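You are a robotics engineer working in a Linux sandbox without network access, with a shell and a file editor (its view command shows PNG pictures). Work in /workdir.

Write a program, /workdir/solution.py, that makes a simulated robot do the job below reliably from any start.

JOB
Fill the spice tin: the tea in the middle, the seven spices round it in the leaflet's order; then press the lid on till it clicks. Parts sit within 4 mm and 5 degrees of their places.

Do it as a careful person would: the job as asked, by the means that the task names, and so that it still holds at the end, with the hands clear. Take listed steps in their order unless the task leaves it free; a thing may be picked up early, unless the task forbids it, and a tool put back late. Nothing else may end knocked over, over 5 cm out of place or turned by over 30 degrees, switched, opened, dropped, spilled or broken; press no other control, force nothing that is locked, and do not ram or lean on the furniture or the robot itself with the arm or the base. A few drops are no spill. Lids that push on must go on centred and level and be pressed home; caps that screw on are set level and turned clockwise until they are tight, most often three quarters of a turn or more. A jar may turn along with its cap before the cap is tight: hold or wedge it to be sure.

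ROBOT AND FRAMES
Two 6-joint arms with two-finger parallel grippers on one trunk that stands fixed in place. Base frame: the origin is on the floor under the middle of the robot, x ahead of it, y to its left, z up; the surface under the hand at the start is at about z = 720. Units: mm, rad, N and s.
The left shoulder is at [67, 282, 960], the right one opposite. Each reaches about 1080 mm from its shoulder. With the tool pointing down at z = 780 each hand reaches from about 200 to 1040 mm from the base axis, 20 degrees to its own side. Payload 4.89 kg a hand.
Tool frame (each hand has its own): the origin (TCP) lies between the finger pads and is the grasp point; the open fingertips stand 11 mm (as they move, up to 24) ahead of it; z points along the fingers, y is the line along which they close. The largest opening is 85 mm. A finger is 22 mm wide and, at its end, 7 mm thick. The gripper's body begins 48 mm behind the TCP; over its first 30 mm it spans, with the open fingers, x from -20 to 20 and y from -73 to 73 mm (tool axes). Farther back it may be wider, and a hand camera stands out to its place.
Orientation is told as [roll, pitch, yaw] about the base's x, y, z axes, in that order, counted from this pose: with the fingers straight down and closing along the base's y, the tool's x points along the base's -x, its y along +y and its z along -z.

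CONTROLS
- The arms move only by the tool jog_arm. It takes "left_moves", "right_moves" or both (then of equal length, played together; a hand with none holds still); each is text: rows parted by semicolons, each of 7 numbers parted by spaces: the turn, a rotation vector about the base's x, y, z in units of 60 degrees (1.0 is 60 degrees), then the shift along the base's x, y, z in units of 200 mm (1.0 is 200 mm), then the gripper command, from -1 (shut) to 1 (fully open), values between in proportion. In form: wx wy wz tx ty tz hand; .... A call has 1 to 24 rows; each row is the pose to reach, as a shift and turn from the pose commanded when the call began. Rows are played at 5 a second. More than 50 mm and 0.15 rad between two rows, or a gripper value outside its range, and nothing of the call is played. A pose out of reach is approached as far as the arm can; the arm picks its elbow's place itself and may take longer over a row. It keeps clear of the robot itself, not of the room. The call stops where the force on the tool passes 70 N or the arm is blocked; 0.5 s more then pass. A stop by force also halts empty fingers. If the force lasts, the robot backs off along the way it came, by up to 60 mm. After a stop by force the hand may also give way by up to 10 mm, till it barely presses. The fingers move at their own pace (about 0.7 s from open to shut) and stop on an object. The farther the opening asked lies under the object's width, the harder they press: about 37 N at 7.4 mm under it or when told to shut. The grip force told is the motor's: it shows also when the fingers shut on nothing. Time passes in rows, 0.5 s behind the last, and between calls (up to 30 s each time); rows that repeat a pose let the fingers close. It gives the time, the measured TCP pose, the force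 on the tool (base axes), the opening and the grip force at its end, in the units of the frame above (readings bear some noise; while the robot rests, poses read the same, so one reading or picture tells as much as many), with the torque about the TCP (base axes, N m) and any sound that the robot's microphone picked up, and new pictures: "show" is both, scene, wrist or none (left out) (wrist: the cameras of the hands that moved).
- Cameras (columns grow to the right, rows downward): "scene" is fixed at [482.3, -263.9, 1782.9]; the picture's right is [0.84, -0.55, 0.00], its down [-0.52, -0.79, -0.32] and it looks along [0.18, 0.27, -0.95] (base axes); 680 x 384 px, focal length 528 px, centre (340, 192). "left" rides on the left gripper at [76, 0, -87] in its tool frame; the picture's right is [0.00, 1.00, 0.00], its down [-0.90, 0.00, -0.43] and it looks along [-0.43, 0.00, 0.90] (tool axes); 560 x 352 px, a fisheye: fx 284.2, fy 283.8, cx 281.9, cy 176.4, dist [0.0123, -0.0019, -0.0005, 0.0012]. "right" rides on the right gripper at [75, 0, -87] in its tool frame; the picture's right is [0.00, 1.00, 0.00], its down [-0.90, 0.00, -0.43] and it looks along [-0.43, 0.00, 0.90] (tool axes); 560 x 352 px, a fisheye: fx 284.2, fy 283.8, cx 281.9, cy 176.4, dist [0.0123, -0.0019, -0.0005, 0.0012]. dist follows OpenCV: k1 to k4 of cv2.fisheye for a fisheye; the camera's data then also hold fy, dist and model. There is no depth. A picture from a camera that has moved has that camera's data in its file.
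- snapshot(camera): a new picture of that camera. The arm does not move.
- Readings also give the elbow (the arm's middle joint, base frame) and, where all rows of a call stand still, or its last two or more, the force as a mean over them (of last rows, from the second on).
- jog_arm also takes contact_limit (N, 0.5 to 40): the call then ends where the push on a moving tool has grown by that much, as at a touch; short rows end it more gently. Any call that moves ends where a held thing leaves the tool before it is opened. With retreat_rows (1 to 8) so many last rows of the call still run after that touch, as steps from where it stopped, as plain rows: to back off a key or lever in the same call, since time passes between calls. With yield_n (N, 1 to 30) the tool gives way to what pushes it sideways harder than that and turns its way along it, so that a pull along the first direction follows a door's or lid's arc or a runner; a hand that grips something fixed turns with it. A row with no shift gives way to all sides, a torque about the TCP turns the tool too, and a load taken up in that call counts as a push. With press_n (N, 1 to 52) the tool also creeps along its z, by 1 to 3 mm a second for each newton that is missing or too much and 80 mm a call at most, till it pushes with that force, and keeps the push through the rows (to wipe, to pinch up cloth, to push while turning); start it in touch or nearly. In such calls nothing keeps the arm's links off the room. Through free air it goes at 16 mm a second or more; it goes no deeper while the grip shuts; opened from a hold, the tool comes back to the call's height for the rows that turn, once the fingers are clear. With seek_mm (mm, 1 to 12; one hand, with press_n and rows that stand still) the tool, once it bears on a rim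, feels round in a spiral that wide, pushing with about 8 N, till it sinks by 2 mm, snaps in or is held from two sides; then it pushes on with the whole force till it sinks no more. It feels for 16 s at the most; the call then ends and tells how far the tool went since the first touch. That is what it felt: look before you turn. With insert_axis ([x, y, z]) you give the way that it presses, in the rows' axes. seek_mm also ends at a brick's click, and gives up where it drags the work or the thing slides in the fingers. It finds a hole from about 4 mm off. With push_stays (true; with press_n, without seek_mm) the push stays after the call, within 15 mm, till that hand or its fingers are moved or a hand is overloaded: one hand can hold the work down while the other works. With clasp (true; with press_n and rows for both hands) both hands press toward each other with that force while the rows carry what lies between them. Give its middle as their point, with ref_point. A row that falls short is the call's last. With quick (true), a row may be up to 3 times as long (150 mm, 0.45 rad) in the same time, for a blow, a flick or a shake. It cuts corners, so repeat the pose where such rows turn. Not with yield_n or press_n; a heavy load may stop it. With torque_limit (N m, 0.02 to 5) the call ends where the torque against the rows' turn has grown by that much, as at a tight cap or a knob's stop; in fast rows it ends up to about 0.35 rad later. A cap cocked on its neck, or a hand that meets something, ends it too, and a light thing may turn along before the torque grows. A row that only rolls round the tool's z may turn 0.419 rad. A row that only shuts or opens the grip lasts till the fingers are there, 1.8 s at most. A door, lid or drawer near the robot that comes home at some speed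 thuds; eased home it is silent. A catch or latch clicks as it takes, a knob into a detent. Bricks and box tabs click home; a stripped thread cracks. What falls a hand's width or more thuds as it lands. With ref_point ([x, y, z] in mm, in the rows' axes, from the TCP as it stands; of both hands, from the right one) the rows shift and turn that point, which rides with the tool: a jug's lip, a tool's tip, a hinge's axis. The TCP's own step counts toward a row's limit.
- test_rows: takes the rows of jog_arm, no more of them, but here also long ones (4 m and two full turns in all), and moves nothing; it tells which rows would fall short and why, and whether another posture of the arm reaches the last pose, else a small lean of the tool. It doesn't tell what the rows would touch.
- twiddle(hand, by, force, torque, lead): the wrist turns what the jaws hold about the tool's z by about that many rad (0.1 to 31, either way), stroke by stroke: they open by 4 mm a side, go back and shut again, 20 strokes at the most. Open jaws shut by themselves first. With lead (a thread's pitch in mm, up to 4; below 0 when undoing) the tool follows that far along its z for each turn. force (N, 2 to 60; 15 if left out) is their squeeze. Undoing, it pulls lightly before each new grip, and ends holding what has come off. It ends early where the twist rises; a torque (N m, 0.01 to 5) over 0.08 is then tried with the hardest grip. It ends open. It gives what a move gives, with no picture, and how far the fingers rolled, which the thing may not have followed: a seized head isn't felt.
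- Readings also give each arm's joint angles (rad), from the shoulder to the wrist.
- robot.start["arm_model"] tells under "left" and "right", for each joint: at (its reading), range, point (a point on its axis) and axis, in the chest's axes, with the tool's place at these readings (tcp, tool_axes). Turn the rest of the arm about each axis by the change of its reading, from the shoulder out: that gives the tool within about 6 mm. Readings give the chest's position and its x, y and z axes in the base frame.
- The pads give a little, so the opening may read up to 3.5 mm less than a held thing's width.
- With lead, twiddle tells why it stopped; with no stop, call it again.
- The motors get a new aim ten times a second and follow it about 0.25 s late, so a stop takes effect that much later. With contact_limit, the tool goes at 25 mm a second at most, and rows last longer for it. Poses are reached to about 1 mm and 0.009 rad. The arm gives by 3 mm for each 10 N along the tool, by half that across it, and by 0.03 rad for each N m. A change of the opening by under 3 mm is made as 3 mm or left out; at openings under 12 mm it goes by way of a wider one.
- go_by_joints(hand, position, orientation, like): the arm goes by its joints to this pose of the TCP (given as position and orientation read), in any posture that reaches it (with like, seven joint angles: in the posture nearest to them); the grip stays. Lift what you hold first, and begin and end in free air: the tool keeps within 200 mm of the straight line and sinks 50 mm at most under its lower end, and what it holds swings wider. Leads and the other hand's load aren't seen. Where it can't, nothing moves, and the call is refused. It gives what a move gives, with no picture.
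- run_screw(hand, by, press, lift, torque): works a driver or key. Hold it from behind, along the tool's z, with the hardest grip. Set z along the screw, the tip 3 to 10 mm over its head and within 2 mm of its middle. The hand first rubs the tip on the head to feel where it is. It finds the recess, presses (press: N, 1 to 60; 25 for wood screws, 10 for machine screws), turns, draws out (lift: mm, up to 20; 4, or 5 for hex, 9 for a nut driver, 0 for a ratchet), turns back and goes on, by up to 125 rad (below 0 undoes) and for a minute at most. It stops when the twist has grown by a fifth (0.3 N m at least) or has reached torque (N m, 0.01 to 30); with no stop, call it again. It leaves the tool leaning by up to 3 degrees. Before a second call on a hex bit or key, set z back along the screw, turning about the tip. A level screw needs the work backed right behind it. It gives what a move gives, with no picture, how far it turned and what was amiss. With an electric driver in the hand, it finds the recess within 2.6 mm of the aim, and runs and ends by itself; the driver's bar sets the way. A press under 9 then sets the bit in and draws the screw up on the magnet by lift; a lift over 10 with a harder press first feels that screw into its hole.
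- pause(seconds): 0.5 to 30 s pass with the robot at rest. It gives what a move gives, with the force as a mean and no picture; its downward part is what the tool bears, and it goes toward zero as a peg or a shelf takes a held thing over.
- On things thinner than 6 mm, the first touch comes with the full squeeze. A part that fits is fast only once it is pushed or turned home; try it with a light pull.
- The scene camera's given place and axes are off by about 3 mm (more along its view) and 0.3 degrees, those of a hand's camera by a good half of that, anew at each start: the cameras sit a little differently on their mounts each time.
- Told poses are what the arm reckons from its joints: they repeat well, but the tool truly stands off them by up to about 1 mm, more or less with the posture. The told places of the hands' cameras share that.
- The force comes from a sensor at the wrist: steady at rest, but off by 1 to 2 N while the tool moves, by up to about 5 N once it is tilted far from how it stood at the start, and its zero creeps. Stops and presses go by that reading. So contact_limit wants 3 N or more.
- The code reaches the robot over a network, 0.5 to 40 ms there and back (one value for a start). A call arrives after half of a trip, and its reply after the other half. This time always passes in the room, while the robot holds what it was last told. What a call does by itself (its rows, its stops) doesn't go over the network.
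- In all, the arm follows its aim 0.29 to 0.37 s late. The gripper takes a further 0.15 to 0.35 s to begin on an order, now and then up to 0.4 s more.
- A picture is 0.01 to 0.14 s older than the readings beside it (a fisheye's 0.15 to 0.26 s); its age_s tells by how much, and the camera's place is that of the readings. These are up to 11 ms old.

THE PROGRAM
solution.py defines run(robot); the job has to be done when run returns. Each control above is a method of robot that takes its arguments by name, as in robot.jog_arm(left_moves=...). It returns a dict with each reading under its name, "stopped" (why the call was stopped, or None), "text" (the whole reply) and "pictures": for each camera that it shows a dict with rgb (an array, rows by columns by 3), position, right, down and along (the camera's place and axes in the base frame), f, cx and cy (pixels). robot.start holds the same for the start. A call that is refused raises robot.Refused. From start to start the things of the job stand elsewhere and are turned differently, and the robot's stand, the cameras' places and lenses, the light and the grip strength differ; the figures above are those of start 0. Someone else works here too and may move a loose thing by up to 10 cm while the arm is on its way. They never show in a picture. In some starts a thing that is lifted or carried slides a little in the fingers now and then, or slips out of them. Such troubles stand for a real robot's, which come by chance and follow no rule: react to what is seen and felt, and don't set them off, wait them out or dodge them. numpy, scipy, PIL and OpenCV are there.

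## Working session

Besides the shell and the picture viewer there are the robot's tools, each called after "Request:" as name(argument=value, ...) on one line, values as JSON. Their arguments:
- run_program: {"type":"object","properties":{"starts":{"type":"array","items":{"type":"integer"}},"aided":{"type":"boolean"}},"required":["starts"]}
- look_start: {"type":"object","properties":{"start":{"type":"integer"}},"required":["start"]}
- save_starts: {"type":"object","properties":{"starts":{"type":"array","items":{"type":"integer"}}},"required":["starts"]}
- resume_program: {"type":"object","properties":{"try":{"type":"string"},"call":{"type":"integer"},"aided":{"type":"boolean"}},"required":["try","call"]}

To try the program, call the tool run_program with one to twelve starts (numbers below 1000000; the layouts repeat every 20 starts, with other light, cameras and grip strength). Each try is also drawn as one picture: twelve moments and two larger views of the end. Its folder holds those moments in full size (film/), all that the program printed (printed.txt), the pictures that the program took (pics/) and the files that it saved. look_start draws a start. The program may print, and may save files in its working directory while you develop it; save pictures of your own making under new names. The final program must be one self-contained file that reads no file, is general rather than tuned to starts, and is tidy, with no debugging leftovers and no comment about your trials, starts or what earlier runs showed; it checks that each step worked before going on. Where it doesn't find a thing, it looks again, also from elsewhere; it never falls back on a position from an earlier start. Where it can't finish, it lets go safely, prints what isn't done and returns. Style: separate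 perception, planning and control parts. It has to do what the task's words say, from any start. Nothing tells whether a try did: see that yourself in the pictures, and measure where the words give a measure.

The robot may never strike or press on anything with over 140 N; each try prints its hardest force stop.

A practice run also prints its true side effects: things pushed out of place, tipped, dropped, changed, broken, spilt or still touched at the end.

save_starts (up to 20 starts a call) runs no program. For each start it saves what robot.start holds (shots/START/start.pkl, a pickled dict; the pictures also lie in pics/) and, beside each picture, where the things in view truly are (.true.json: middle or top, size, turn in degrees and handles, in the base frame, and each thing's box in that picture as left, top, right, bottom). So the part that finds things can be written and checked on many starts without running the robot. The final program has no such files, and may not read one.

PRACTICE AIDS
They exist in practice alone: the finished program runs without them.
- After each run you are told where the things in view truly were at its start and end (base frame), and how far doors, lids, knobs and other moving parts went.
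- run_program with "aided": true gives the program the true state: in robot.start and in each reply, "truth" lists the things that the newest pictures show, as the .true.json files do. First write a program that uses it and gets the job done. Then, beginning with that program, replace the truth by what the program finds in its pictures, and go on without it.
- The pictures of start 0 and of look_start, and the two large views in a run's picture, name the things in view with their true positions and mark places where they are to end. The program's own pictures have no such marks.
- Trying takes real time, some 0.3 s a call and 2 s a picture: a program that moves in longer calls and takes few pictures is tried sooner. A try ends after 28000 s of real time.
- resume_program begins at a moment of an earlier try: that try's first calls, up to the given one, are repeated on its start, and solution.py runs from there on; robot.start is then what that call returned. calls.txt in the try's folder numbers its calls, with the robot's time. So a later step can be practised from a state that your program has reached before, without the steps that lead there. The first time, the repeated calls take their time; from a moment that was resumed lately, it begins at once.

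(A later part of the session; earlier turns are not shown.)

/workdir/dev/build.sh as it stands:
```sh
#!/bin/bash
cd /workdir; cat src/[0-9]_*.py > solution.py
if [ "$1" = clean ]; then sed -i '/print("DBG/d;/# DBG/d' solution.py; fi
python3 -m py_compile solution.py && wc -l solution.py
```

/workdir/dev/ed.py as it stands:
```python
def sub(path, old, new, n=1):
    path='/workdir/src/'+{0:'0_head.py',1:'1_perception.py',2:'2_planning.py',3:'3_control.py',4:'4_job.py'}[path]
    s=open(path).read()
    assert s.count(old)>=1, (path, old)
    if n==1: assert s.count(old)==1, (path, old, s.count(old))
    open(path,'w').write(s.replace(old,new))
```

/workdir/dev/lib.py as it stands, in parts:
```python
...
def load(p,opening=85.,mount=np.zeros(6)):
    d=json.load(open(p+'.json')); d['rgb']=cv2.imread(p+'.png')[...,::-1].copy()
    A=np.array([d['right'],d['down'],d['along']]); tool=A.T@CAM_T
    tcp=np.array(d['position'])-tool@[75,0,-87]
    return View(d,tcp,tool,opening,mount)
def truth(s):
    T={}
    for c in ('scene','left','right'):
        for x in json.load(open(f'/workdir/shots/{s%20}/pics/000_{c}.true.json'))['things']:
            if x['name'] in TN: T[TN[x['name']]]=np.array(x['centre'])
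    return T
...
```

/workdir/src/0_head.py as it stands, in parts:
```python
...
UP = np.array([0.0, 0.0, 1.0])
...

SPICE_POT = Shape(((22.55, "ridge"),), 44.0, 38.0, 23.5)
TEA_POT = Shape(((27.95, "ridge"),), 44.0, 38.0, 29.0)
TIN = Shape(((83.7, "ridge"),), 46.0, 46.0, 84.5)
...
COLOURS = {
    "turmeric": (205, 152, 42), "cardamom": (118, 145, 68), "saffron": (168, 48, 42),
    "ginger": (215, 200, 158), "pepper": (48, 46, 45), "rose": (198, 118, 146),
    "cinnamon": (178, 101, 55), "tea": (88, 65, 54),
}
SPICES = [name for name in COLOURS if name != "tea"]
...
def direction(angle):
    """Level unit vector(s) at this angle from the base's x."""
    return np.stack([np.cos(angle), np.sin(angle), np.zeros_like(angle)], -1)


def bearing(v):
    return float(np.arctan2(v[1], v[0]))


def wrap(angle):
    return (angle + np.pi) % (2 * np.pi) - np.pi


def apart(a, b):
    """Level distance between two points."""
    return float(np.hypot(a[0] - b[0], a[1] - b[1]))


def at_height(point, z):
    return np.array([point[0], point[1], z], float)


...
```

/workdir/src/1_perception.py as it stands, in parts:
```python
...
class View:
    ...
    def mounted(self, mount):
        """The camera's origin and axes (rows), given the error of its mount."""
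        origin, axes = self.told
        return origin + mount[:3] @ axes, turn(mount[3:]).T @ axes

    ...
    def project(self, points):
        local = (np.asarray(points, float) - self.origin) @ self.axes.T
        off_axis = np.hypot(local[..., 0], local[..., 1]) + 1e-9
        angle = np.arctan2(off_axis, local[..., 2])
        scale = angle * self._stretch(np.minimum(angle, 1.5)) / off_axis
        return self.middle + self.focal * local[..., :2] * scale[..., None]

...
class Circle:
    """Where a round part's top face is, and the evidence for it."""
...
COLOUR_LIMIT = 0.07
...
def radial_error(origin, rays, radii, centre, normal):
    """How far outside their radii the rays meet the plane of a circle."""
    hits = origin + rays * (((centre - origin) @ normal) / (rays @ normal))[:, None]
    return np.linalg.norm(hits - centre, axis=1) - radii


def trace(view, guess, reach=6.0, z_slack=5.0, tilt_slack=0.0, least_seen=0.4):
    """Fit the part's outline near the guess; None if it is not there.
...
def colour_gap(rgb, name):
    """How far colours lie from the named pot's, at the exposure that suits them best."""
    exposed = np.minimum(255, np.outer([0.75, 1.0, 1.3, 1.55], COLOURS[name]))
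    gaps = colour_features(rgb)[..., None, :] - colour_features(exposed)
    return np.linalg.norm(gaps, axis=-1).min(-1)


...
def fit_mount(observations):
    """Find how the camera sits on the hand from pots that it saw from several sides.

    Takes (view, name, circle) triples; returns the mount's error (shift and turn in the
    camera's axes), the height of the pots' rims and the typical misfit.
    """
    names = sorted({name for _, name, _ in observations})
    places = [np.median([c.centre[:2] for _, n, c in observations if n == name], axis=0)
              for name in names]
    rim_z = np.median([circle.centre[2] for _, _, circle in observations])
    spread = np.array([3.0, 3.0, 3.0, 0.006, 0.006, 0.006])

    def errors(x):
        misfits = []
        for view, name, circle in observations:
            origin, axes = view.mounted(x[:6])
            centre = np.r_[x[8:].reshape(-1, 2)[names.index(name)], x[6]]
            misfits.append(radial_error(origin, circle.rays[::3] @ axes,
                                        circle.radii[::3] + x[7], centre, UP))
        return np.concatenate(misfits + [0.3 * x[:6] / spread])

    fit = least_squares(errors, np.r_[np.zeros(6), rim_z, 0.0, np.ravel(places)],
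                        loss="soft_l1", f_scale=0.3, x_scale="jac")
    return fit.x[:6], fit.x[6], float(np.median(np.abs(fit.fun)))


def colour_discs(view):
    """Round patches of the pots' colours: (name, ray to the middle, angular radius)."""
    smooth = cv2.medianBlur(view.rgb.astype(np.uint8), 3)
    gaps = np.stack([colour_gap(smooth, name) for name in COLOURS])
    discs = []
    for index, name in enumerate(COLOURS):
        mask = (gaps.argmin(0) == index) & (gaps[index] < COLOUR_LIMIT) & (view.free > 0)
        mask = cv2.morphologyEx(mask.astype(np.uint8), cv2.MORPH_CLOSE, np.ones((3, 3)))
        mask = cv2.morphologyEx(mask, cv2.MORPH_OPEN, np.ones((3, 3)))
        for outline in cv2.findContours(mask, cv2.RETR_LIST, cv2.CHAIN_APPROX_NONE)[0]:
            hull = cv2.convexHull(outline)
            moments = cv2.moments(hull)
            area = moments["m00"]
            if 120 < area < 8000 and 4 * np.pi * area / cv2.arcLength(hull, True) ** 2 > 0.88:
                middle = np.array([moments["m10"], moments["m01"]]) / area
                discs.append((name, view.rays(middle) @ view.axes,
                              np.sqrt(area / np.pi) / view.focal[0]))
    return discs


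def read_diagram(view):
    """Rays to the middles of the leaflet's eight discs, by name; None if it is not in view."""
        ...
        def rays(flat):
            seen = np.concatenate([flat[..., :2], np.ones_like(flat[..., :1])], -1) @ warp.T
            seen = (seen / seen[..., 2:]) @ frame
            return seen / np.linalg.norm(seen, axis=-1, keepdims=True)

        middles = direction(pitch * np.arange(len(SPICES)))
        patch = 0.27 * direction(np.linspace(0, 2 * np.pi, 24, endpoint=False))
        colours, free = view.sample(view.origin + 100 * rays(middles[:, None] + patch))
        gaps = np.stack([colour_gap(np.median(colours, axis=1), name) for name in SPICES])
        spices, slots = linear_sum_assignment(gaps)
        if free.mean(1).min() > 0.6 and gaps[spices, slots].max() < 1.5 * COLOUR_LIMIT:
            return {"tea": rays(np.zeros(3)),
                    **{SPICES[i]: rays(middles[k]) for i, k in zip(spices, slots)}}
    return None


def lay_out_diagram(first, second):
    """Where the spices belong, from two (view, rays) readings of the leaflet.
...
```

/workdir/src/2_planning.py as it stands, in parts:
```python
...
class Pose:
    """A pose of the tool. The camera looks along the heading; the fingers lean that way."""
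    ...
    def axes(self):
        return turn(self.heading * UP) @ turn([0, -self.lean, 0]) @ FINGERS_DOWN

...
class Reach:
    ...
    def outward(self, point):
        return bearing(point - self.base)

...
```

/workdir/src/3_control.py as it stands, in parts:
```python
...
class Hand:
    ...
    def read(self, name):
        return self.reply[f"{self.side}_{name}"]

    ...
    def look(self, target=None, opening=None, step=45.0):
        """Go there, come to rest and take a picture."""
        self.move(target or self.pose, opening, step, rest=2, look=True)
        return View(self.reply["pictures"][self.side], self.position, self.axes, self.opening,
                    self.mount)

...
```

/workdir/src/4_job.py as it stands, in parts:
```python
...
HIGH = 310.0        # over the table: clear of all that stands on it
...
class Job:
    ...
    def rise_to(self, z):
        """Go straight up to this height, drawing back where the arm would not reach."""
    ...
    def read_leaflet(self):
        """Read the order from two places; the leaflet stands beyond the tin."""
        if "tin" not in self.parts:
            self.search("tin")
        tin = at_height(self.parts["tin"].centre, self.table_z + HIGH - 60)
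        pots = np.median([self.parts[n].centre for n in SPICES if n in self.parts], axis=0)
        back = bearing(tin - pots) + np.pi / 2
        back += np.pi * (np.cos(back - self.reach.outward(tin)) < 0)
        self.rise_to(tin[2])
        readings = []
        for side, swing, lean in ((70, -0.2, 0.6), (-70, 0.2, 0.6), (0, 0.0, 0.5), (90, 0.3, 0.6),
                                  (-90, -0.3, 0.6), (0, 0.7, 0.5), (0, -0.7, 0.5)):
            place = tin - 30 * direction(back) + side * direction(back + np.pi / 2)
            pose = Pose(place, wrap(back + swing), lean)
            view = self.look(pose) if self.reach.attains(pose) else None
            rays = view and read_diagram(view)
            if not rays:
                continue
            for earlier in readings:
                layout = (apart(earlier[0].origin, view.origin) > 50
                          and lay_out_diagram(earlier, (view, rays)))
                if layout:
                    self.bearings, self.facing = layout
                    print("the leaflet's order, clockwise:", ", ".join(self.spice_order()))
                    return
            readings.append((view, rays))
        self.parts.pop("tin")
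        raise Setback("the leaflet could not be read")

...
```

View /workdir/dev/a.png

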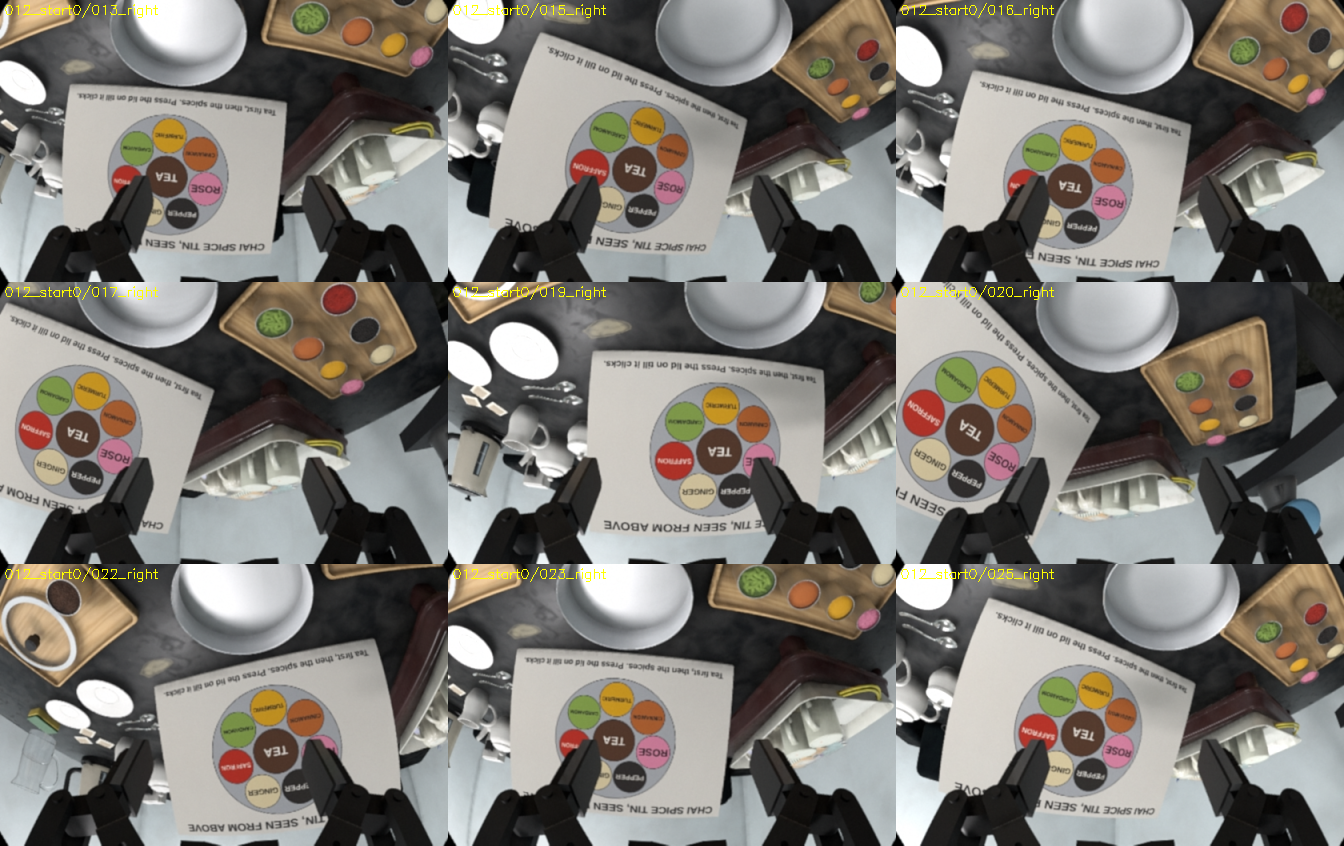

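```bash
cd /workdir && export OMP_NUM_THREADS=1 OPENBLAS_NUM_THREADS=1 && cat >> dev/lib.py <<'E'
import re
def mount_of(run):
    l=[x for x in open(run+'/printed.txt') if 'DBG mount' in x][0]
    v=[float(x) for x in re.findall(r'-?\d+\.\d*',l)]
    return np.r_[v[:3],np.radians(v[3:6])],v[6]
E
cat > dev/t6.py <<'E'
exec(open('/workdir/dev/lib.py').read())
run='runs/012_start0'; mount,rim=mount_of(run)
for pic in '013 015 016 017 019 020 022 023 025'.split():
    v=load(f'{run}/pics/{pic}_right',85,mount)
    d=colour_discs(v)
    print(pic,[(n,v.project(v.origin+100*r).round().astype(int).tolist()) for n,r,s in d], read_diagram(v) is not None)
v=load(f'{run}/pics/019_right',85,mount)
for n,(x,y) in dict(tea=(338,197),ginger=(310,250),pepper=(355,255),saffron=(280,212),turmeric=(340,140),cinn=(378,168)).items():
    c=np.median(v.rgb[y-3:y+4,x-3:x+4].reshape(-1,3),axis=0); print(n,c,{k:round(float(colour_gap(c,k)),3) for k in COLOURS})
E
python3 dev/t6.py
```

```text
013 [('turmeric', [211, 169]), ('turmeric', [491, 56]), ('cardamom', [171, 185]), ('cardamom', [387, 23]), ('pepper', [227, 266]), ('rose', [257, 236]), ('rose', [526, 71]), ('cinnamon', [250, 192]), ('cinnamon', [446, 39]), ('tea', [211, 220])] False
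015 [('turmeric', [249, 157]), ('cardamom', [201, 165]), ('cardamom', [465, 85]), ('saffron', [524, 62]), ('ginger', [63, 75]), ('ginger', [36, 27]), ('pepper', [242, 262]), ('pepper', [66, 97]), ('pepper', [538, 90]), ('pepper', [62, 75]), ('rose', [277, 234]), ('cinnamon', [280, 189]), ('tea', [238, 214]), ('tea', [233, 211]), ('tea', [464, 88])] False
016 [('turmeric', [227, 178]), ('turmeric', [502, 105]), ('cardamom', [181, 189]), ('cardamom', [435, 64]), ('saffron', [497, 21]), ('ginger', [23, 178]), ('pepper', [232, 280]), ('pepper', [529, 51]), ('rose', [266, 252]), ('cinnamon', [264, 207]), ('cinnamon', [473, 86]), ('tea', [218, 232])] False
017 [('turmeric', [114, 136]), ('turmeric', [416, 110]), ('cardamom', [68, 142]), ('cardamom', [342, 51]), ('saffron', [423, 21]), ('pepper', [456, 60]), ('rose', [141, 215]), ('cinnamon', [147, 170]), ('cinnamon', [385, 83]), ('tea', [97, 190]), ('tea', [455, 60])] True
019 [('turmeric', [341, 154]), ('cardamom', [296, 174]), ('ginger', [113, 194]), ('ginger', [94, 86]), ('pepper', [356, 261]), ('pepper', [113, 194]), ('pepper', [149, 130]), ('pepper', [94, 86]), ('cinnamon', [381, 177]), ('tea', [338, 211])] False
020 [('turmeric', [126, 132]), ('cardamom', [366, 125]), ('cardamom', [75, 122]), ('saffron', [430, 120]), ('pepper', [436, 151]), ('rose', [131, 222]), ('cinnamon', [148, 176]), ('tea', [92, 184])] False
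022 [('turmeric', [335, 179]), ('cardamom', [298, 207]), ('pepper', [548, 173]), ('cinnamon', [381, 191]), ('tea', [344, 233]), ('tea', [79, 41])] False
023 [('turmeric', [211, 169]), ('turmeric', [490, 54]), ('cardamom', [170, 185]), ('cardamom', [386, 22]), ('pepper', [226, 265]), ('rose', [256, 235]), ('rose', [525, 69]), ('cinnamon', [249, 191]), ('cinnamon', [444, 38]), ('tea', [210, 219])] False
025 [('turmeric', [249, 158]), ('cardamom', [202, 166]), ('cardamom', [465, 85]), ('saffron', [524, 61]), ('ginger', [37, 28]), ('pepper', [243, 263]), ('pepper', [539, 89]), ('pepper', [64, 77]), ('rose', [277, 234]), ('cinnamon', [280, 189]), ('tea', [233, 212])] False
tea [80. 56. 44.] {'turmeric': 0.13, 'cardamom': 0.122, 'saffron': 0.147, 'ginger': 0.075, 'pepper': 0.058, 'rose': 0.081, 'cinnamon': 0.064, 'tea': 0.014}
ginger [203. 189. 153.] {'turmeric': 0.14, 'cardamom': 0.096, 'saffron': 0.202, 'ginger': 0.005, 'pepper': 0.071, 'rose': 0.079, 'cinnamon': 0.091, 'tea': 0.054}
pepper [47. 45. 44.] {'turmeric': 0.17, 'cardamom': 0.121, 'saffron': 0.197, 'ginger': 0.085, 'pepper': 0.001, 'rose': 0.103, 'cinnamon': 0.123, 'tea': 0.046}
saffron [173.  50.  40.] {'turmeric': 0.203, 'cardamom': 0.258, 'saffron': 0.01, 'ginger': 0.201, 'pepper': 0.203, 'rose': 0.141, 'cinnamon': 0.122, 'tea': 0.16}
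turmeric [184. 138.  31.] {'turmeric': 0.021, 'cardamom': 0.113, 'saffron': 0.226, 'ginger': 0.153, 'pepper': 0.187, 'rose': 0.214, 'cinnamon': 0.108, 'tea': 0.155}
cinn [156.  87.  45.] {'turmeric': 0.089, 'cardamom': 0.14, 'saffron': 0.124, 'ginger': 0.107, 'pepper': 0.126, 'rose': 0.116, 'cinnamon': 0.012, 'tea': 0.078}
```

```bash
cd /workdir && export OMP_NUM_THREADS=1 OPENBLAS_NUM_THREADS=1 && python3 - <<'E'
exec(open('/workdir/dev/ed.py').read())
sub(1,'''        mask = cv2.morphologyEx(mask.astype(np.uint8), cv2.MORPH_CLOSE, np.ones((3, 3)))
        mask = cv2.morphologyEx(mask, cv2.MORPH_OPEN, np.ones((3, 3)))
''','''        mask = cv2.morphologyEx(mask.astype(np.uint8), cv2.MORPH_OPEN, np.ones((3, 3)))
        mask = cv2.morphologyEx(mask, cv2.MORPH_CLOSE, np.ones((9, 9)))
''')
sub(1,'''        gaps = np.stack([colour_gap(np.median(colours, axis=1), name) for name in SPICES])
        spices, slots = linear_sum_assignment(gaps)
        if free.mean(1).min() > 0.6 and gaps[spices, slots].max() < 1.5 * COLOUR_LIMIT:
''','''        hidden = free.mean(1) < 0.4
        if hidden.sum() > 1:
            continue
        free[hidden] = True
        shades = np.nanmedian(np.where(free[..., None], colours, np.nan), axis=1)
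        gaps = np.stack([colour_gap(shades, name) for name in SPICES]) * ~hidden
        spices, slots = linear_sum_assignment(gaps)
        if gaps[spices, slots].max() < COLOUR_LIMIT:
''')
sub(4,'''        tin = at_height(self.parts["tin"].centre, self.table_z + HIGH - 60)
        pots = np.median([self.parts[n].centre for n in SPICES if n in self.parts], axis=0)
        back = bearing(tin - pots) + np.pi / 2
        back += np.pi * (np.cos(back - self.reach.outward(tin)) < 0)
        self.rise_to(tin[2])
        readings = []
        for side, swing, lean in ((70, -0.2, 0.6), (-70, 0.2, 0.6), (0, 0.0, 0.5), (90, 0.3, 0.6),
                                  (-90, -0.3, 0.6), (0, 0.7, 0.5), (0, -0.7, 0.5)):
            place = tin - 30 * direction(back) + side * direction(back + np.pi / 2)
            pose = Pose(place, wrap(back + swing), lean)
''','''        tin = at_height(self.parts["tin"].centre, self.table_z + HIGH + 20)
        back = self.reach.outward(tin)
        self.rise_to(tin[2])
        readings = []
        for side, swing, lean in ((80, -0.1, 0.7), (-60, 0.3, 0.7), (10, 0.1, 0.7), (140, 0.1, 0.6),
                                  (-120, 0.0, 0.6), (0, 0.8, 0.6), (0, -0.8, 0.6)):
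            place = tin + 20 * direction(back) + side * direction(back + np.pi / 2)
            pose = Pose(place, back + swing, lean)
''')
E
python3 dev/t6.py | cut -c1-250 | head -9 | awk '{print $1,$NF}'; cat dev/t3.py | head -30
```

```text
013 ('ci
015 ('
016 207]),
017 170]),
019 True
020 ('
022 True
023 ('cin
025 ('pep
from lib import *
import time
from multiprocessing import Pool
def one(a):
    p,s=a
    v=load(p); T=truth(s); out=[]
    S=sightings(v,list(SHAPES),720)
    for sc,n,c in S: out.append((p,n,apart(T[n],c)<12,sc,c,colour_gap(inside_colour(v,Circle(SHAPES[n],c)),n) if n in COLOURS else 0))
    for n in T:
        shape=SHAPES[n]
        if not any(x[1]==n and x[2] for x in out):
            c=Circle(shape,at_height(T[n],720+shape.top))
            _,free=v.sample((c.centre+shape.radius*c.spokes(48))[None])
            d=np.linalg.norm(c.centre-v.origin)
            if free.mean()>.8 and d<1.5*(v.origin[2]-764): out.append((p,n,None,d,c.centre,inside_colour(v,c)))
    return out
if __name__=='__main__':
    jobs=[(f'shots/{s}/pics/000_{c}',s) for s in range(60) for c in ('left','right')]
    for s in (7,16,26): jobs+=[(p[:-4],s) for p in sorted(glob.glob(f'runs/008_start{s}/pics/*right.png'))[1:4]]
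    t=time.time()
    with Pool(2) as P: res=sum(P.map(one,jobs),[])
    print(time.time()-t)
    for n in SHAPES:
        ok=[x for x in res if x[1]==n and x[2]]; fp=sorted([x[3] for x in res if x[1]==n and x[2] is False])[::-1]; ms=[x for x in res if x[1]==n and x[2] is None]
        print(n,len(ok),'score',np.percentile([x[3] for x in ok],[0,5,50]),'gap',np.round(np.percentile([x[5] for x in ok],[50,100]),3).tolist(),'false',len(fp),np.array(fp[:8]),'miss',len(ms),[(x[0][6:9],x[5]) for x in ms[:3]])
    for s in (7,16,26):
        ps=[p[:-4] for p in sorted(glob.glob(f'runs/008_start{s}/pics/*right.png'))]
        rd=[(load(p),read_diagram(load(p))) for p in ps]
        print(s,[r[1] is not None for r in rd])
        if rd[-1][1] and rd[-2][1]:
```

```bash
cd /workdir && export OMP_NUM_THREADS=1 OPENBLAS_NUM_THREADS=1 && cat > dev/t6.py <<'E'
exec(open('/workdir/dev/lib.py').read())
from multiprocessing import Pool
def one(run):
    out=[];rd=[]
    for p in sorted(glob.glob(run+'/pics/0[012]*_right.json')):
        v=load(p[:-5]); 
        if v.axes[2,2]>-0.62 and v.origin[2]>940:
            r=read_diagram(v); out.append(p[-14:-11]+('+' if r else '-'))
            if r: rd.append((v,r))
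    res=[]
    for i in range(len(rd)):
        for j in range(i):
            if apart(rd[i][0].origin,rd[j][0].origin)>50:
                l=lay_out_diagram(rd[i],rd[j])
                res.append(None if l is None else (round(np.degrees(l[1])),''.join(n[:2] for n in sorted(SPICES,key=lambda n:(l[1]-l[0][n])%(2*np.pi)))))
    return run,out,res[:6]
with Pool(2) as P:
    for r in P.map(one,sorted(glob.glob(sys.argv[1]))): print(*r)
E
python3 dev/t6.py 'runs/0[01][0189]_*'; python3 dev/t6.py 'runs/012*'; dev/build.sh
```

```text
runs/008_start16 ['009+', '010+'] [(45, 'gisacatucirope')]
runs/008_start26 ['009+', '010+'] [(46, 'gisacatucirope')]
runs/008_start7 ['009+', '010+'] [(42, 'gisacatucirope')]
runs/009_start7 ['015+', '016+'] [(42, 'gisacatucirope')]
runs/010_start0 ['013-', '015+', '016+', '017+', '019+', '020+'] [(41, 'gisacatucirope'), None, None, (39, 'gisacatucirope'), None, (36, 'gisacatucirope')]
runs/010_start7 ['014+', '016+'] [(42, 'gisacatucirope')]
runs/011_start0 ['013-', '015+', '016+', '017+'] [(41, 'gisacatucirope'), (44, 'gisacatucirope'), None]
runs/011_start7 ['014+', '016+'] [(42, 'gisacatucirope')]
runs/012_start0 ['013-', '015+', '016+', '017+', '019+', '020+', '022+', '023-', '025+', '026+', '027+', '029+'] [(41, 'gisacatucirope'), (44, 'gisacatucirope'), None, (38, 'gisacatucirope'), None, (38, 'gisacatucirope')]
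1350 solution.py
```

Request:
run_program(starts=[0], aided=true)

```text
start 0: the program ran to its end; ended at 264 s after 141 calls; force stops 0; side effects: none; picture: runs/013_start0/film.png
truly, at the start (base frame, mm): spice tin middle [728.0, 16.0, 743.0], turned 137.0 degrees; turmeric pot middle [493.0, 192.0, 745.0], turned -46.0 degrees; cardamom pot middle [587.0, 94.0, 745.0], turned 4.0 degrees; saffron pot middle [506.0, 63.0, 745.0], turned 54.0 degrees; ginger pot middle [412.0, 161.0, 745.0], turned 104.0 degrees; pepper pot middle [459.0, 112.0, 745.0], turned 154.0 degrees; rose petal pot middle [446.0, 241.0, 745.0], turned -156.0 degrees; cinnamon pot middle [540.0, 143.0, 745.0], turned -106.0 degrees; tea leaf pot middle [787.0, -212.0, 745.0], turned -48.0 degrees; window lid middle [899.0, -300.0, 744.0], turned -38.0 degrees; mug middle [588.0, 351.0, 844.0], turned -69.0 degrees; mug middle [642.0, 395.0, 844.0], turned -83.0 degrees; paper napkin middle [514.0, 441.0, 812.0], its own corners [[417.0, 441.0, 837.0], [512.0, 343.0, 834.0], [618.0, 449.0, 808.0], [521.0, 545.0, 808.0]], 100% lying open; paper napkin middle [513.0, 442.0, 810.0], its own corners [[417.0, 441.0, 835.0], [511.0, 343.0, 832.0], [617.0, 450.0, 807.0], [521.0, 546.0, 807.0]], 98% lying open; paper napkin middle [514.0, 441.0, 809.0], its own corners [[417.0, 440.0, 833.0], [511.0, 343.0, 831.0], [618.0, 449.0, 806.0], [521.0, 545.0, 806.0]], 100% lying open; paper napkin middle [513.0, 442.0, 808.0], its own corners [[416.0, 440.0, 832.0], [511.0, 343.0, 829.0], [617.0, 450.0, 805.0], [520.0, 546.0, 805.0]], 97% lying open
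truly, at the end (base frame, mm): spice tin middle [729.0, 17.0, 743.0], turned 136.0 degrees; turmeric pot middle [493.0, 192.0, 745.0], turned -46.0 degrees; cardamom pot middle [587.0, 94.0, 745.0], turned 4.0 degrees; saffron pot middle [506.0, 63.0, 745.0], turned 54.0 degrees; ginger pot middle [785.0, 32.0, 743.0], turned 99.0 degrees; pepper pot middle [459.0, 112.0, 745.0], turned 154.0 degrees; rose petal pot middle [446.0, 241.0, 745.0], turned -156.0 degrees; cinnamon pot middle [540.0, 143.0, 745.0], turned -106.0 degrees; tea leaf pot middle [730.0, 16.0, 743.0], turned -48.0 degrees; window lid middle [899.0, -300.0, 744.0], turned -38.0 degrees; spice tin leaflet middle [912.0, 164.0, 853.0], turned -49.0 degrees; spice tray middle [488.0, 140.0, 729.0], turned -46.0 degrees; mug middle [588.0, 351.0, 844.0], turned -69.0 degrees; mug middle [642.0, 395.0, 844.0], turned -83.0 degrees; lid tray middle [866.0, -274.0, 729.0], turned -38.0 degrees
26 0.23 0.07] 0.1 0.2 1.0 0.7 46.5
DBG tin None
the tin is not where it was; looking for it
DBG hold ginger err[-0.7,-0.9,4.5] [-0.18 -0.36 -0.15] 0.1 0.1 1.0 0.7 46.5
DBG tin None
the tin is not where it was; looking for it
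DBG hold ginger err[-0.4,-0.3,4.4] [-0.22  0.12  0.3 ] 0.1 0.1 0.99 0.69 46.5
DBG tin ('err[0.1,-0.1,3.5]', 'err[-0.2,-0.1,3.6]', 0.94, 0.48)
DBG lower ginger sink 0.0 short 1.2 head 21 [0.1 0.2 1.2]
DBG seated ginger [-1.31 -1.48  5.66] 1.0 1.0 err[-1.7,-0.9,5.5] tin err[1.1,0.8,-0.1]
setback: the ginger is not seated
DBG pick ginger err[-1.4,-0.2,5.6] 1.0 1.0 [254. 239. 194.] head 16 lean 0.0 65.0
DBG hold ginger err[-0.5,-0.5,4.5] [ 0.49 -0.24  1.13] 0.0 -0.2 0.99 0.7 46.8
DBG tin ('err[0.5,0.0,-0.1]', 'err[0.0,0.2,-0.1]', 0.94, 0.48)
DBG lower ginger sink 0.0 short 4.5 head 21 [-0.1  0.5  4.5]
the ginger met something on its way down
DBG hold ginger err[-0.9,-0.5,4.0] [-0.48  0.12 -0.08] 0.3 -0.3 1.0 0.71 46.8
DBG tin ('err[0.7,0.2,-0.1]', 'err[0.5,0.0,-0.1]', 0.92, 0.46)
DBG lower ginger sink 0.0 short 4.6 head 21 [0.2 0.6 4.6]
the ginger met something on its way down
DBG hold ginger err[-0.9,-0.6,4.3] [0.44 0.14 0.08] 0.4 -0.3 0.99 0.7 46.8
DBG tin ('err[0.8,0.2,-0.1]', 'err[0.7,0.2,-0.1]', 0.96, 0.5)
DBG lower ginger sink 0.0 short 4.5 head 21 [ 0.1 -0.   4.5]
the ginger met something on its way down
setback: the ginger does not go into its place
DBG pick ginger err[-1.5,-0.4,5.2] 1.0 1.0 [224. 210. 170.] head 16 lean 0.0 65.0
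DBG hold ginger err[-1.2,-0.7,5.0] [-0.68 -0.17  0.5 ] 0.3 0.2 1.0 0.71 46.8
DBG tin None
the tin is not where it was; looking for it
DBG hold ginger err[-1.0,-1.0,4.4] [0.08 0.26 0.15] 0.2 0.2 1.0 0.71 46.8
DBG tin None
the tin is not where it was; looking for it
DBG hold ginger err[-1.0,-1.0,4.4] [-0.1  -0.01  0.15] 0.2 0.1 0.99 0.71 46.8
DBG tin ('err[-0.1,-0.1,3.4]', 'err[-0.0,-0.1,3.6]', 0.98, 0.51)
DBG lower ginger sink 0.0 short 1.0 head 26 [-0.1  0.2  1. ]
DBG seated ginger [-1.66 -1.3   5.71] 1.0 1.0 err[-1.2,-1.5,5.6] tin err[0.9,1.0,-0.1]
setback: the ginger is not seated
DBG pick ginger err[-1.0,-1.1,5.6] 1.0 1.0 [232. 218. 176.] head 16 lean 0.0 65.0
DBG hold ginger err[-0.6,-0.6,4.7] [ 0.32 -0.14  1.26] 0.1 0.3 1.0 0.71 46.8
DBG tin ('err[-0.3,-0.1,3.4]', 'err[0.1,0.3,-0.1]', 0.94, 0.49)
DBG lower ginger sink 0.0 short 1.4 head 21 [0.6 0.3 1.4]
DBG seated ginger [-1.45 -1.06  5.84] 1.0 1.0 err[-1.6,-1.4,5.7] tin err[1.3,-0.2,-0.1]
setback: the ginger is not seated
not done: too many setbacks
```

```bash
cd /workdir && export OMP_NUM_THREADS=1 OPENBLAS_NUM_THREADS=1 && head -16 runs/013_start0/printed.txt; ls runs/013_start0/pics/*right.png | cut -c22-24 | tr '\n' ' '; python3 - <<'E'
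import cv2,numpy as np,glob
f=sorted(glob.glob('runs/013_start0/pics/*right.png'))
a=[cv2.resize(cv2.imread(n),None,fx=1.25,fy=1.25,interpolation=cv2.INTER_CUBIC) for n in f[14:18]]
cv2.imwrite('dev/a.png',np.vstack([np.hstack(a[:2]),np.hstack(a[2:])])); print(f[14:18])
E
```

```text
DBG mount [-1.71  0.   -2.59] [ 0.07  0.25 -0.2 ] 763.86 0.1 28
the leaflet's order, clockwise: ginger, saffron, cardamom, turmeric, cinnamon, rose, pepper
DBG pick tea err[-0.1,-1.3,4.1] 1.0 1.0 [70. 53. 46.] head 41 lean 0.0 76.0
DBG hold tea err[0.1,-1.0,4.2] [-0.62 -0.13  0.75] 0.2 0.3 0.97 0.67 58.0
DBG tin ('err[1.3,0.8,-0.1]', 'err[1.0,0.4,-0.1]', 0.72, 0.46)
DBG lower tea sink 0.0 short 4.0 head 41 [-0.3  0.   4. ]
the tea met something on its way down
DBG hold tea err[-0.2,-0.7,3.7] [-0.15 -0.07 -0.22] 0.1 0.2 0.98 0.62 58.0
DBG tin ('err[0.0,-0.6,3.4]', 'err[1.3,0.8,-0.1]', 0.95, 0.6)
DBG lower tea sink 0.0 short 0.7 head 41 [0.4 0.  0.7]
DBG seated tea [-1.13 -1.51  4.97] 1.0 1.0 err[-0.3,-0.9,4.8] tin err[0.8,0.6,-0.1]
the tea is in
DBG pick ginger err[-1.0,-0.9,5.0] 1.0 1.0 [234. 218. 176.] head 41 lean 0.0 65.0
DBG hold ginger err[-1.1,-0.7,5.1] [ 0.31 -0.07  0.33] 0.1 0.2 0.99 0.69 46.5
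DBG tin None
the tin is not where it was; looking for it
000 003 005 006 007 009 010 015 016 017 019 020 026 032 038 039 041 047 049 050 055 061 062 064 070 071 077 082 094 095 101 102 103 105 106 107 113 114 115 121 126 130 142 143 149 150 151 152 158 159 160 166 171 ['runs/013_start0/pics/038_right.png', 'runs/013_start0/pics/039_right.png', 'runs/013_start0/pics/041_right.png', 'runs/013_start0/pics/047_right.png']
```

View /workdir/dev/a.png

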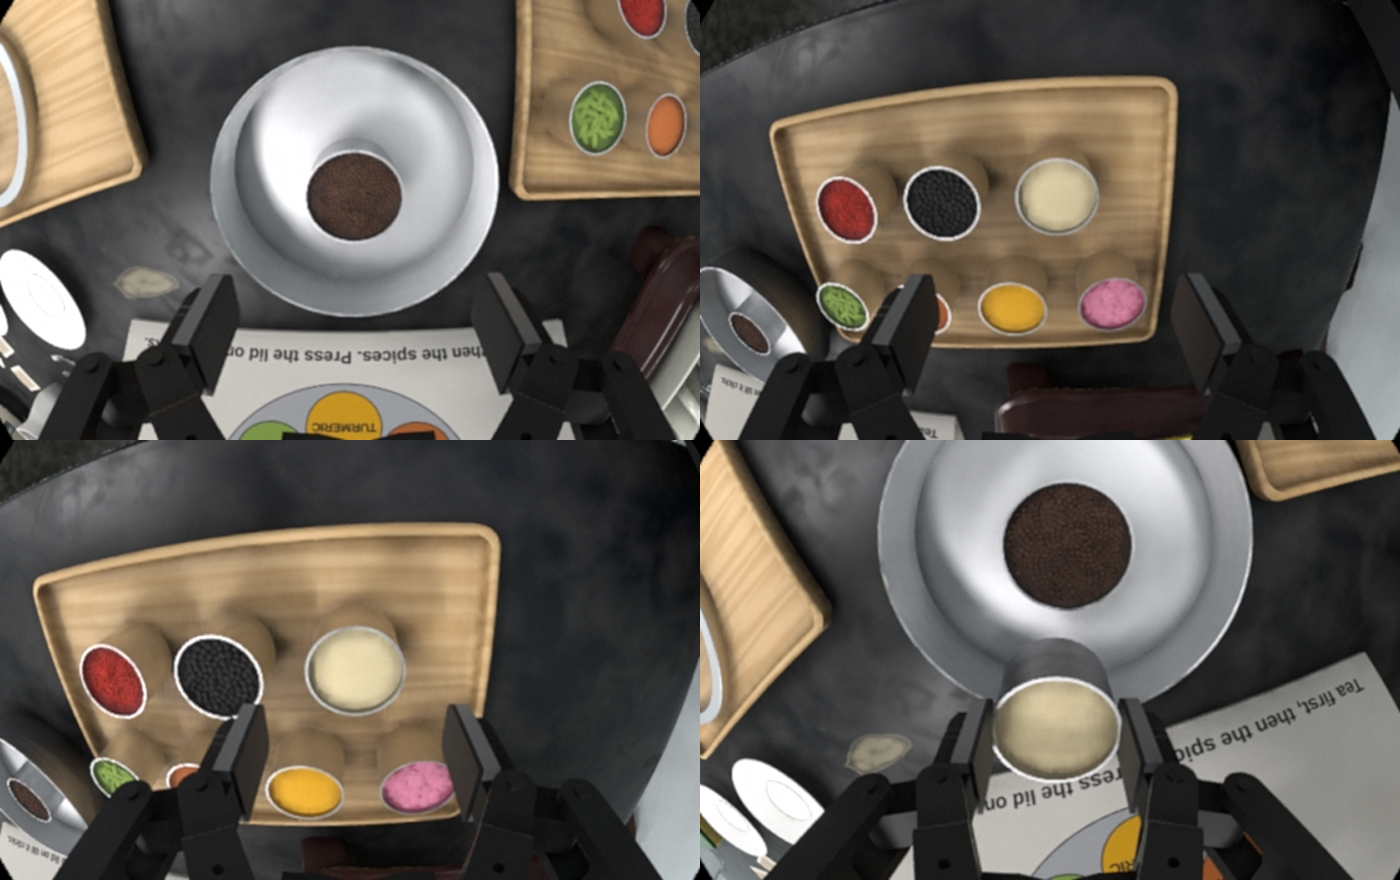

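```bash
cd /workdir && export OMP_NUM_THREADS=1 OPENBLAS_NUM_THREADS=1 && cat > dev/t7.py <<'E'
exec(open('/workdir/dev/lib.py').read())
def obs_of(run,s,n=4):
    T=truth(s); ps=sorted(glob.glob(run+'/pics/0[01]*_right.json'))
    vs=[load(p[:-5]) for p in ps]
    k=[i for i,v in enumerate(vs) if 0<i and v.tcp[2]<940][:n]
    obs=[]
    for i in k:
        for nme in SPICES:
            c=trace(vs[i],Circle(SPICE_POT,at_height(T[nme],764)),reach=8,least_seen=.5)
            if c: obs.append((vs[i],nme,c))
    return obs
def fit(obs,free_r=True,free_f=False):
    names=sorted({n for _,n,_ in obs})
    places=[np.median([c.centre[:2] for _,n,c in obs if n==k],axis=0) for k in names]
    spread=np.array([3.0,3.0,3.0,0.006,0.006,0.006])
    px=[v.project(v.origin+100*c.rays[::3]@v.axes) for v,n,c in obs]
    def errors(x):
        m=[]
        for (v,n,c),p in zip(obs,px):
            o,a=v.mounted(x[:6]); ce=np.r_[x[9:].reshape(-1,2)[names.index(n)],x[6]]
            rays=v.rays(v.middle+(p-v.middle)/(1+x[8]))
            m.append(radial_error(o,rays@a,c.radii[::3]+x[7],ce,UP))
        return np.concatenate(m+[0.3*x[:6]/spread,[0 if free_r else 1000*x[7],0 if free_f else 1e5*x[8]]])
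    f=least_squares(errors,np.r_[np.zeros(6),764,0,0,np.ravel(places)],loss='soft_l1',f_scale=.3,x_scale='jac')
    x=f.x; return f"shift {x[:3]} rot {np.degrees(x[3:6])} z {x[6]:.2f} r {x[7]+SPICE_POT.edges[0][0]:.2f} f {100*x[8]:.2f}% med {np.median(np.abs(f.fun)):.3f} cost {f.cost:.2f}"
if __name__=='__main__':
  for run,s in (('runs/009_start7',7),('runs/010_start7',7),('runs/011_start0',0),('runs/012_start0',0),('runs/013_start0',0)):
    o=obs_of(run,s); print(run,len(o),o[0][0].focal,o[0][0].middle)
    print('  ',fit(o)); print('  ',fit(o,False)); print('  ',fit(o,True,True))
E
python3 dev/t7.py
```

```text
runs/009_start7 26 [284.2 283.8] [281.9 176.4]
   shift [ 1.81  1.03 -0.77] rot [ 0.24 -0.15  0.25] z 763.80 r 22.92 f 0.00% med 0.108 cost 11.08
   shift [2.25 0.43 2.73] rot [ 0.25 -0.3   0.39] z 763.97 r 22.55 f 0.00% med 0.116 cost 12.37
   shift [ 1.74  0.98 -1.47] rot [ 0.25 -0.14  0.23] z 763.76 r 22.87 f 0.48% med 0.106 cost 10.87
runs/010_start7 26 [284.2 283.8] [281.9 176.4]
   shift [0.53 0.85 0.92] rot [ 0.23  0.22 -0.07] z 763.79 r 22.77 f 0.00% med 0.108 cost 10.24
   shift [0.76 0.49 3.  ] rot [0.23 0.14 0.01] z 763.84 r 22.55 f 0.00% med 0.114 cost 10.70
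   shift [ 0.39  0.74 -0.36] rot [ 0.24  0.25 -0.1 ] z 763.69 r 22.67 f 0.90% med 0.102 cost 9.52
runs/011_start0 28 [284.2 283.8] [281.9 176.4]
   shift [-1.86 -1.07  2.  ] rot [-0.03  0.33 -0.39] z 764.45 r 22.64 f 0.00% med 0.097 cost 8.77
   shift [-1.83 -1.21  2.82] rot [-0.03  0.32 -0.39] z 764.46 r 22.55 f 0.00% med 0.099 cost 8.85
   shift [-1.84 -1.15  1.18] rot [-0.01  0.32 -0.38] z 764.38 r 22.55 f 0.70% med 0.093 cost 8.32
runs/012_start0 28 [284.2 283.8] [281.9 176.4]
   shift [-1.52  0.45 -3.83] rot [ 0.09  0.18 -0.05] z 764.11 r 23.27 f -0.00% med 0.110 cost 10.76
   shift [-1.33 -0.65  2.97] rot [ 0.11  0.14 -0.01] z 764.36 r 22.55 f 0.00% med 0.141 cost 15.65
   shift [-1.53  0.5  -3.14] rot [ 0.07  0.18 -0.05] z 764.15 r 23.35 f -0.57% med 0.109 cost 10.47
runs/013_start0 28 [284.2 283.8] [281.9 176.4]
   shift [-1.72 -0.   -2.7 ] rot [ 0.06  0.25 -0.19] z 763.86 r 23.17 f -0.00% med 0.099 cost 9.96
   shift [-1.58 -0.99  3.2 ] rot [ 0.08  0.22 -0.16] z 764.03 r 22.55 f 0.00% med 0.121 cost 13.59
   shift [-1.72  0.06 -2.08] rot [ 0.04  0.25 -0.19] z 763.90 r 23.25 f -0.54% med 0.095 cost 9.70
```

```bash
cd /workdir && export OMP_NUM_THREADS=1 OPENBLAS_NUM_THREADS=1 && python3 - <<'E'
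s=open('dev/t7.py').read()
s=s.replace('''x=f.x; return f"''','''x=f.x; P=x[9:].reshape(-1,2); Q=np.array([TT[n][:2] for n in names]); P=P-P.mean(0); off=x[9:].reshape(-1,2).mean(0)-Q.mean(0); Q=Q-Q.mean(0); sc=(P*Q).sum()/(Q*Q).sum()
    return f"scale {sc:.4f} rtrue {(x[7]+SPICE_POT.edges[0][0])/sc:.2f} off {off} ''').replace("o=obs_of(run,s);","TT=truth(s); o=obs_of(run,s);")
s=s.replace("('runs/009_start7',7),","('runs/008_start16',16),('runs/008_start26',26),('runs/009_start7',7),")
open('dev/t7.py','w').write(s)
E
python3 dev/t7.py
```

```text
Traceback (most recent call last):
  File "/workdir/dev/t7.py", line 29, in <module>
    TT=truth(s); o=obs_of(run,s); print(run,len(o),o[0][0].focal,o[0][0].middle)
                                                   ~^^^
IndexError: list index out of range
```

```bash
cd /workdir && export OMP_NUM_THREADS=1 OPENBLAS_NUM_THREADS=1 && sed -i "s|('runs/008_start16',16),('runs/008_start26',26),||" dev/t7.py && python3 dev/t7.py
```

```text
runs/009_start7 26 [284.2 283.8] [281.9 176.4]
   scale 1.0064 rtrue 22.78 off [1.28 0.52] shift [ 1.81  1.03 -0.77] rot [ 0.24 -0.15  0.25] z 763.80 r 22.92 f 0.00% med 0.108 cost 11.08
   scale 0.9904 rtrue 22.77 off [1.71 0.02] shift [2.25 0.43 2.73] rot [ 0.25 -0.3   0.39] z 763.97 r 22.55 f 0.00% med 0.116 cost 12.37
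   scale 1.0041 rtrue 22.78 off [1.33 0.43] shift [ 1.74  0.98 -1.47] rot [ 0.25 -0.14  0.23] z 763.76 r 22.87 f 0.48% med 0.106 cost 10.87
runs/010_start7 26 [284.2 283.8] [281.9 176.4]
   scale 1.0003 rtrue 22.76 off [1.25 0.24] shift [0.53 0.85 0.92] rot [ 0.23  0.22 -0.07] z 763.79 r 22.77 f 0.00% med 0.108 cost 10.24
   scale 0.9909 rtrue 22.76 off [ 1.5  -0.05] shift [0.76 0.49 3.  ] rot [0.23 0.14 0.01] z 763.84 r 22.55 f 0.00% med 0.114 cost 10.70
   scale 0.9959 rtrue 22.77 off [1.34 0.08] shift [ 0.39  0.74 -0.36] rot [ 0.24  0.25 -0.1 ] z 763.69 r 22.67 f 0.90% med 0.102 cost 9.52
runs/011_start0 28 [284.2 283.8] [281.9 176.4]
   scale 0.9933 rtrue 22.79 off [0.77 0.18] shift [-1.86 -1.07  2.  ] rot [-0.03  0.33 -0.39] z 764.45 r 22.64 f 0.00% med 0.097 cost 8.77
   scale 0.9897 rtrue 22.79 off [0.78 0.18] shift [-1.83 -1.21  2.82] rot [-0.03  0.32 -0.39] z 764.46 r 22.55 f 0.00% med 0.099 cost 8.85
   scale 0.9895 rtrue 22.78 off [0.79 0.19] shift [-1.84 -1.15  1.18] rot [-0.01  0.32 -0.38] z 764.38 r 22.55 f 0.70% med 0.093 cost 8.32
runs/012_start0 28 [284.2 283.8] [281.9 176.4]
   scale 1.0210 rtrue 22.79 off [0.68 0.19] shift [-1.52  0.45 -3.83] rot [ 0.09  0.18 -0.05] z 764.11 r 23.27 f -0.00% med 0.110 cost 10.76
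   scale 0.9902 rtrue 22.77 off [0.79 0.14] shift [-1.33 -0.65  2.97] rot [ 0.11  0.14 -0.01] z 764.36 r 22.55 f 0.00% med 0.141 cost 15.65
   scale 1.0242 rtrue 22.80 off [0.66 0.2 ] shift [-1.53  0.5  -3.14] rot [ 0.07  0.18 -0.05] z 764.15 r 23.35 f -0.57% med 0.109 cost 10.47
runs/013_start0 28 [284.2 283.8] [281.9 176.4]
   scale 1.0167 rtrue 22.79 off [0.7 0.2] shift [-1.72 -0.   -2.7 ] rot [ 0.06  0.25 -0.19] z 763.86 r 23.17 f -0.00% med 0.099 cost 9.96
   scale 0.9902 rtrue 22.77 off [0.8  0.15] shift [-1.58 -0.99  3.2 ] rot [ 0.08  0.22 -0.16] z 764.03 r 22.55 f 0.00% med 0.121 cost 13.59
   scale 1.0199 rtrue 22.80 off [0.68 0.21] shift [-1.72  0.06 -2.08] rot [ 0.04  0.25 -0.19] z 763.90 r 23.25 f -0.54% med 0.095 cost 9.70
```

```bash
cd /workdir && python3 - <<'E'
exec(open('/workdir/dev/ed.py').read())
sub(0,'22.55, "ridge"','22.75, "ridge"')
sub(0,'27.95, "ridge"','28.15, "ridge"')
sub(1,'x[8:].reshape','x[7:].reshape')
sub(1,'''            misfits.append(radial_error(origin, circle.rays[::3] @ axes,
                                        circle.radii[::3] + x[7], centre, UP))
''','''            misfits.append(
                radial_error(origin, circle.rays[::3] @ axes, circle.radii[::3], centre, UP))
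''')
sub(1,'rim_z, 0.0, np.ravel(places)','rim_z, np.ravel(places)')
sub(3,'opening, step, rest=2, look=True','opening, step, rest=3, look=True')
E
dev/build.sh
```

```text
1350 solution.py
```

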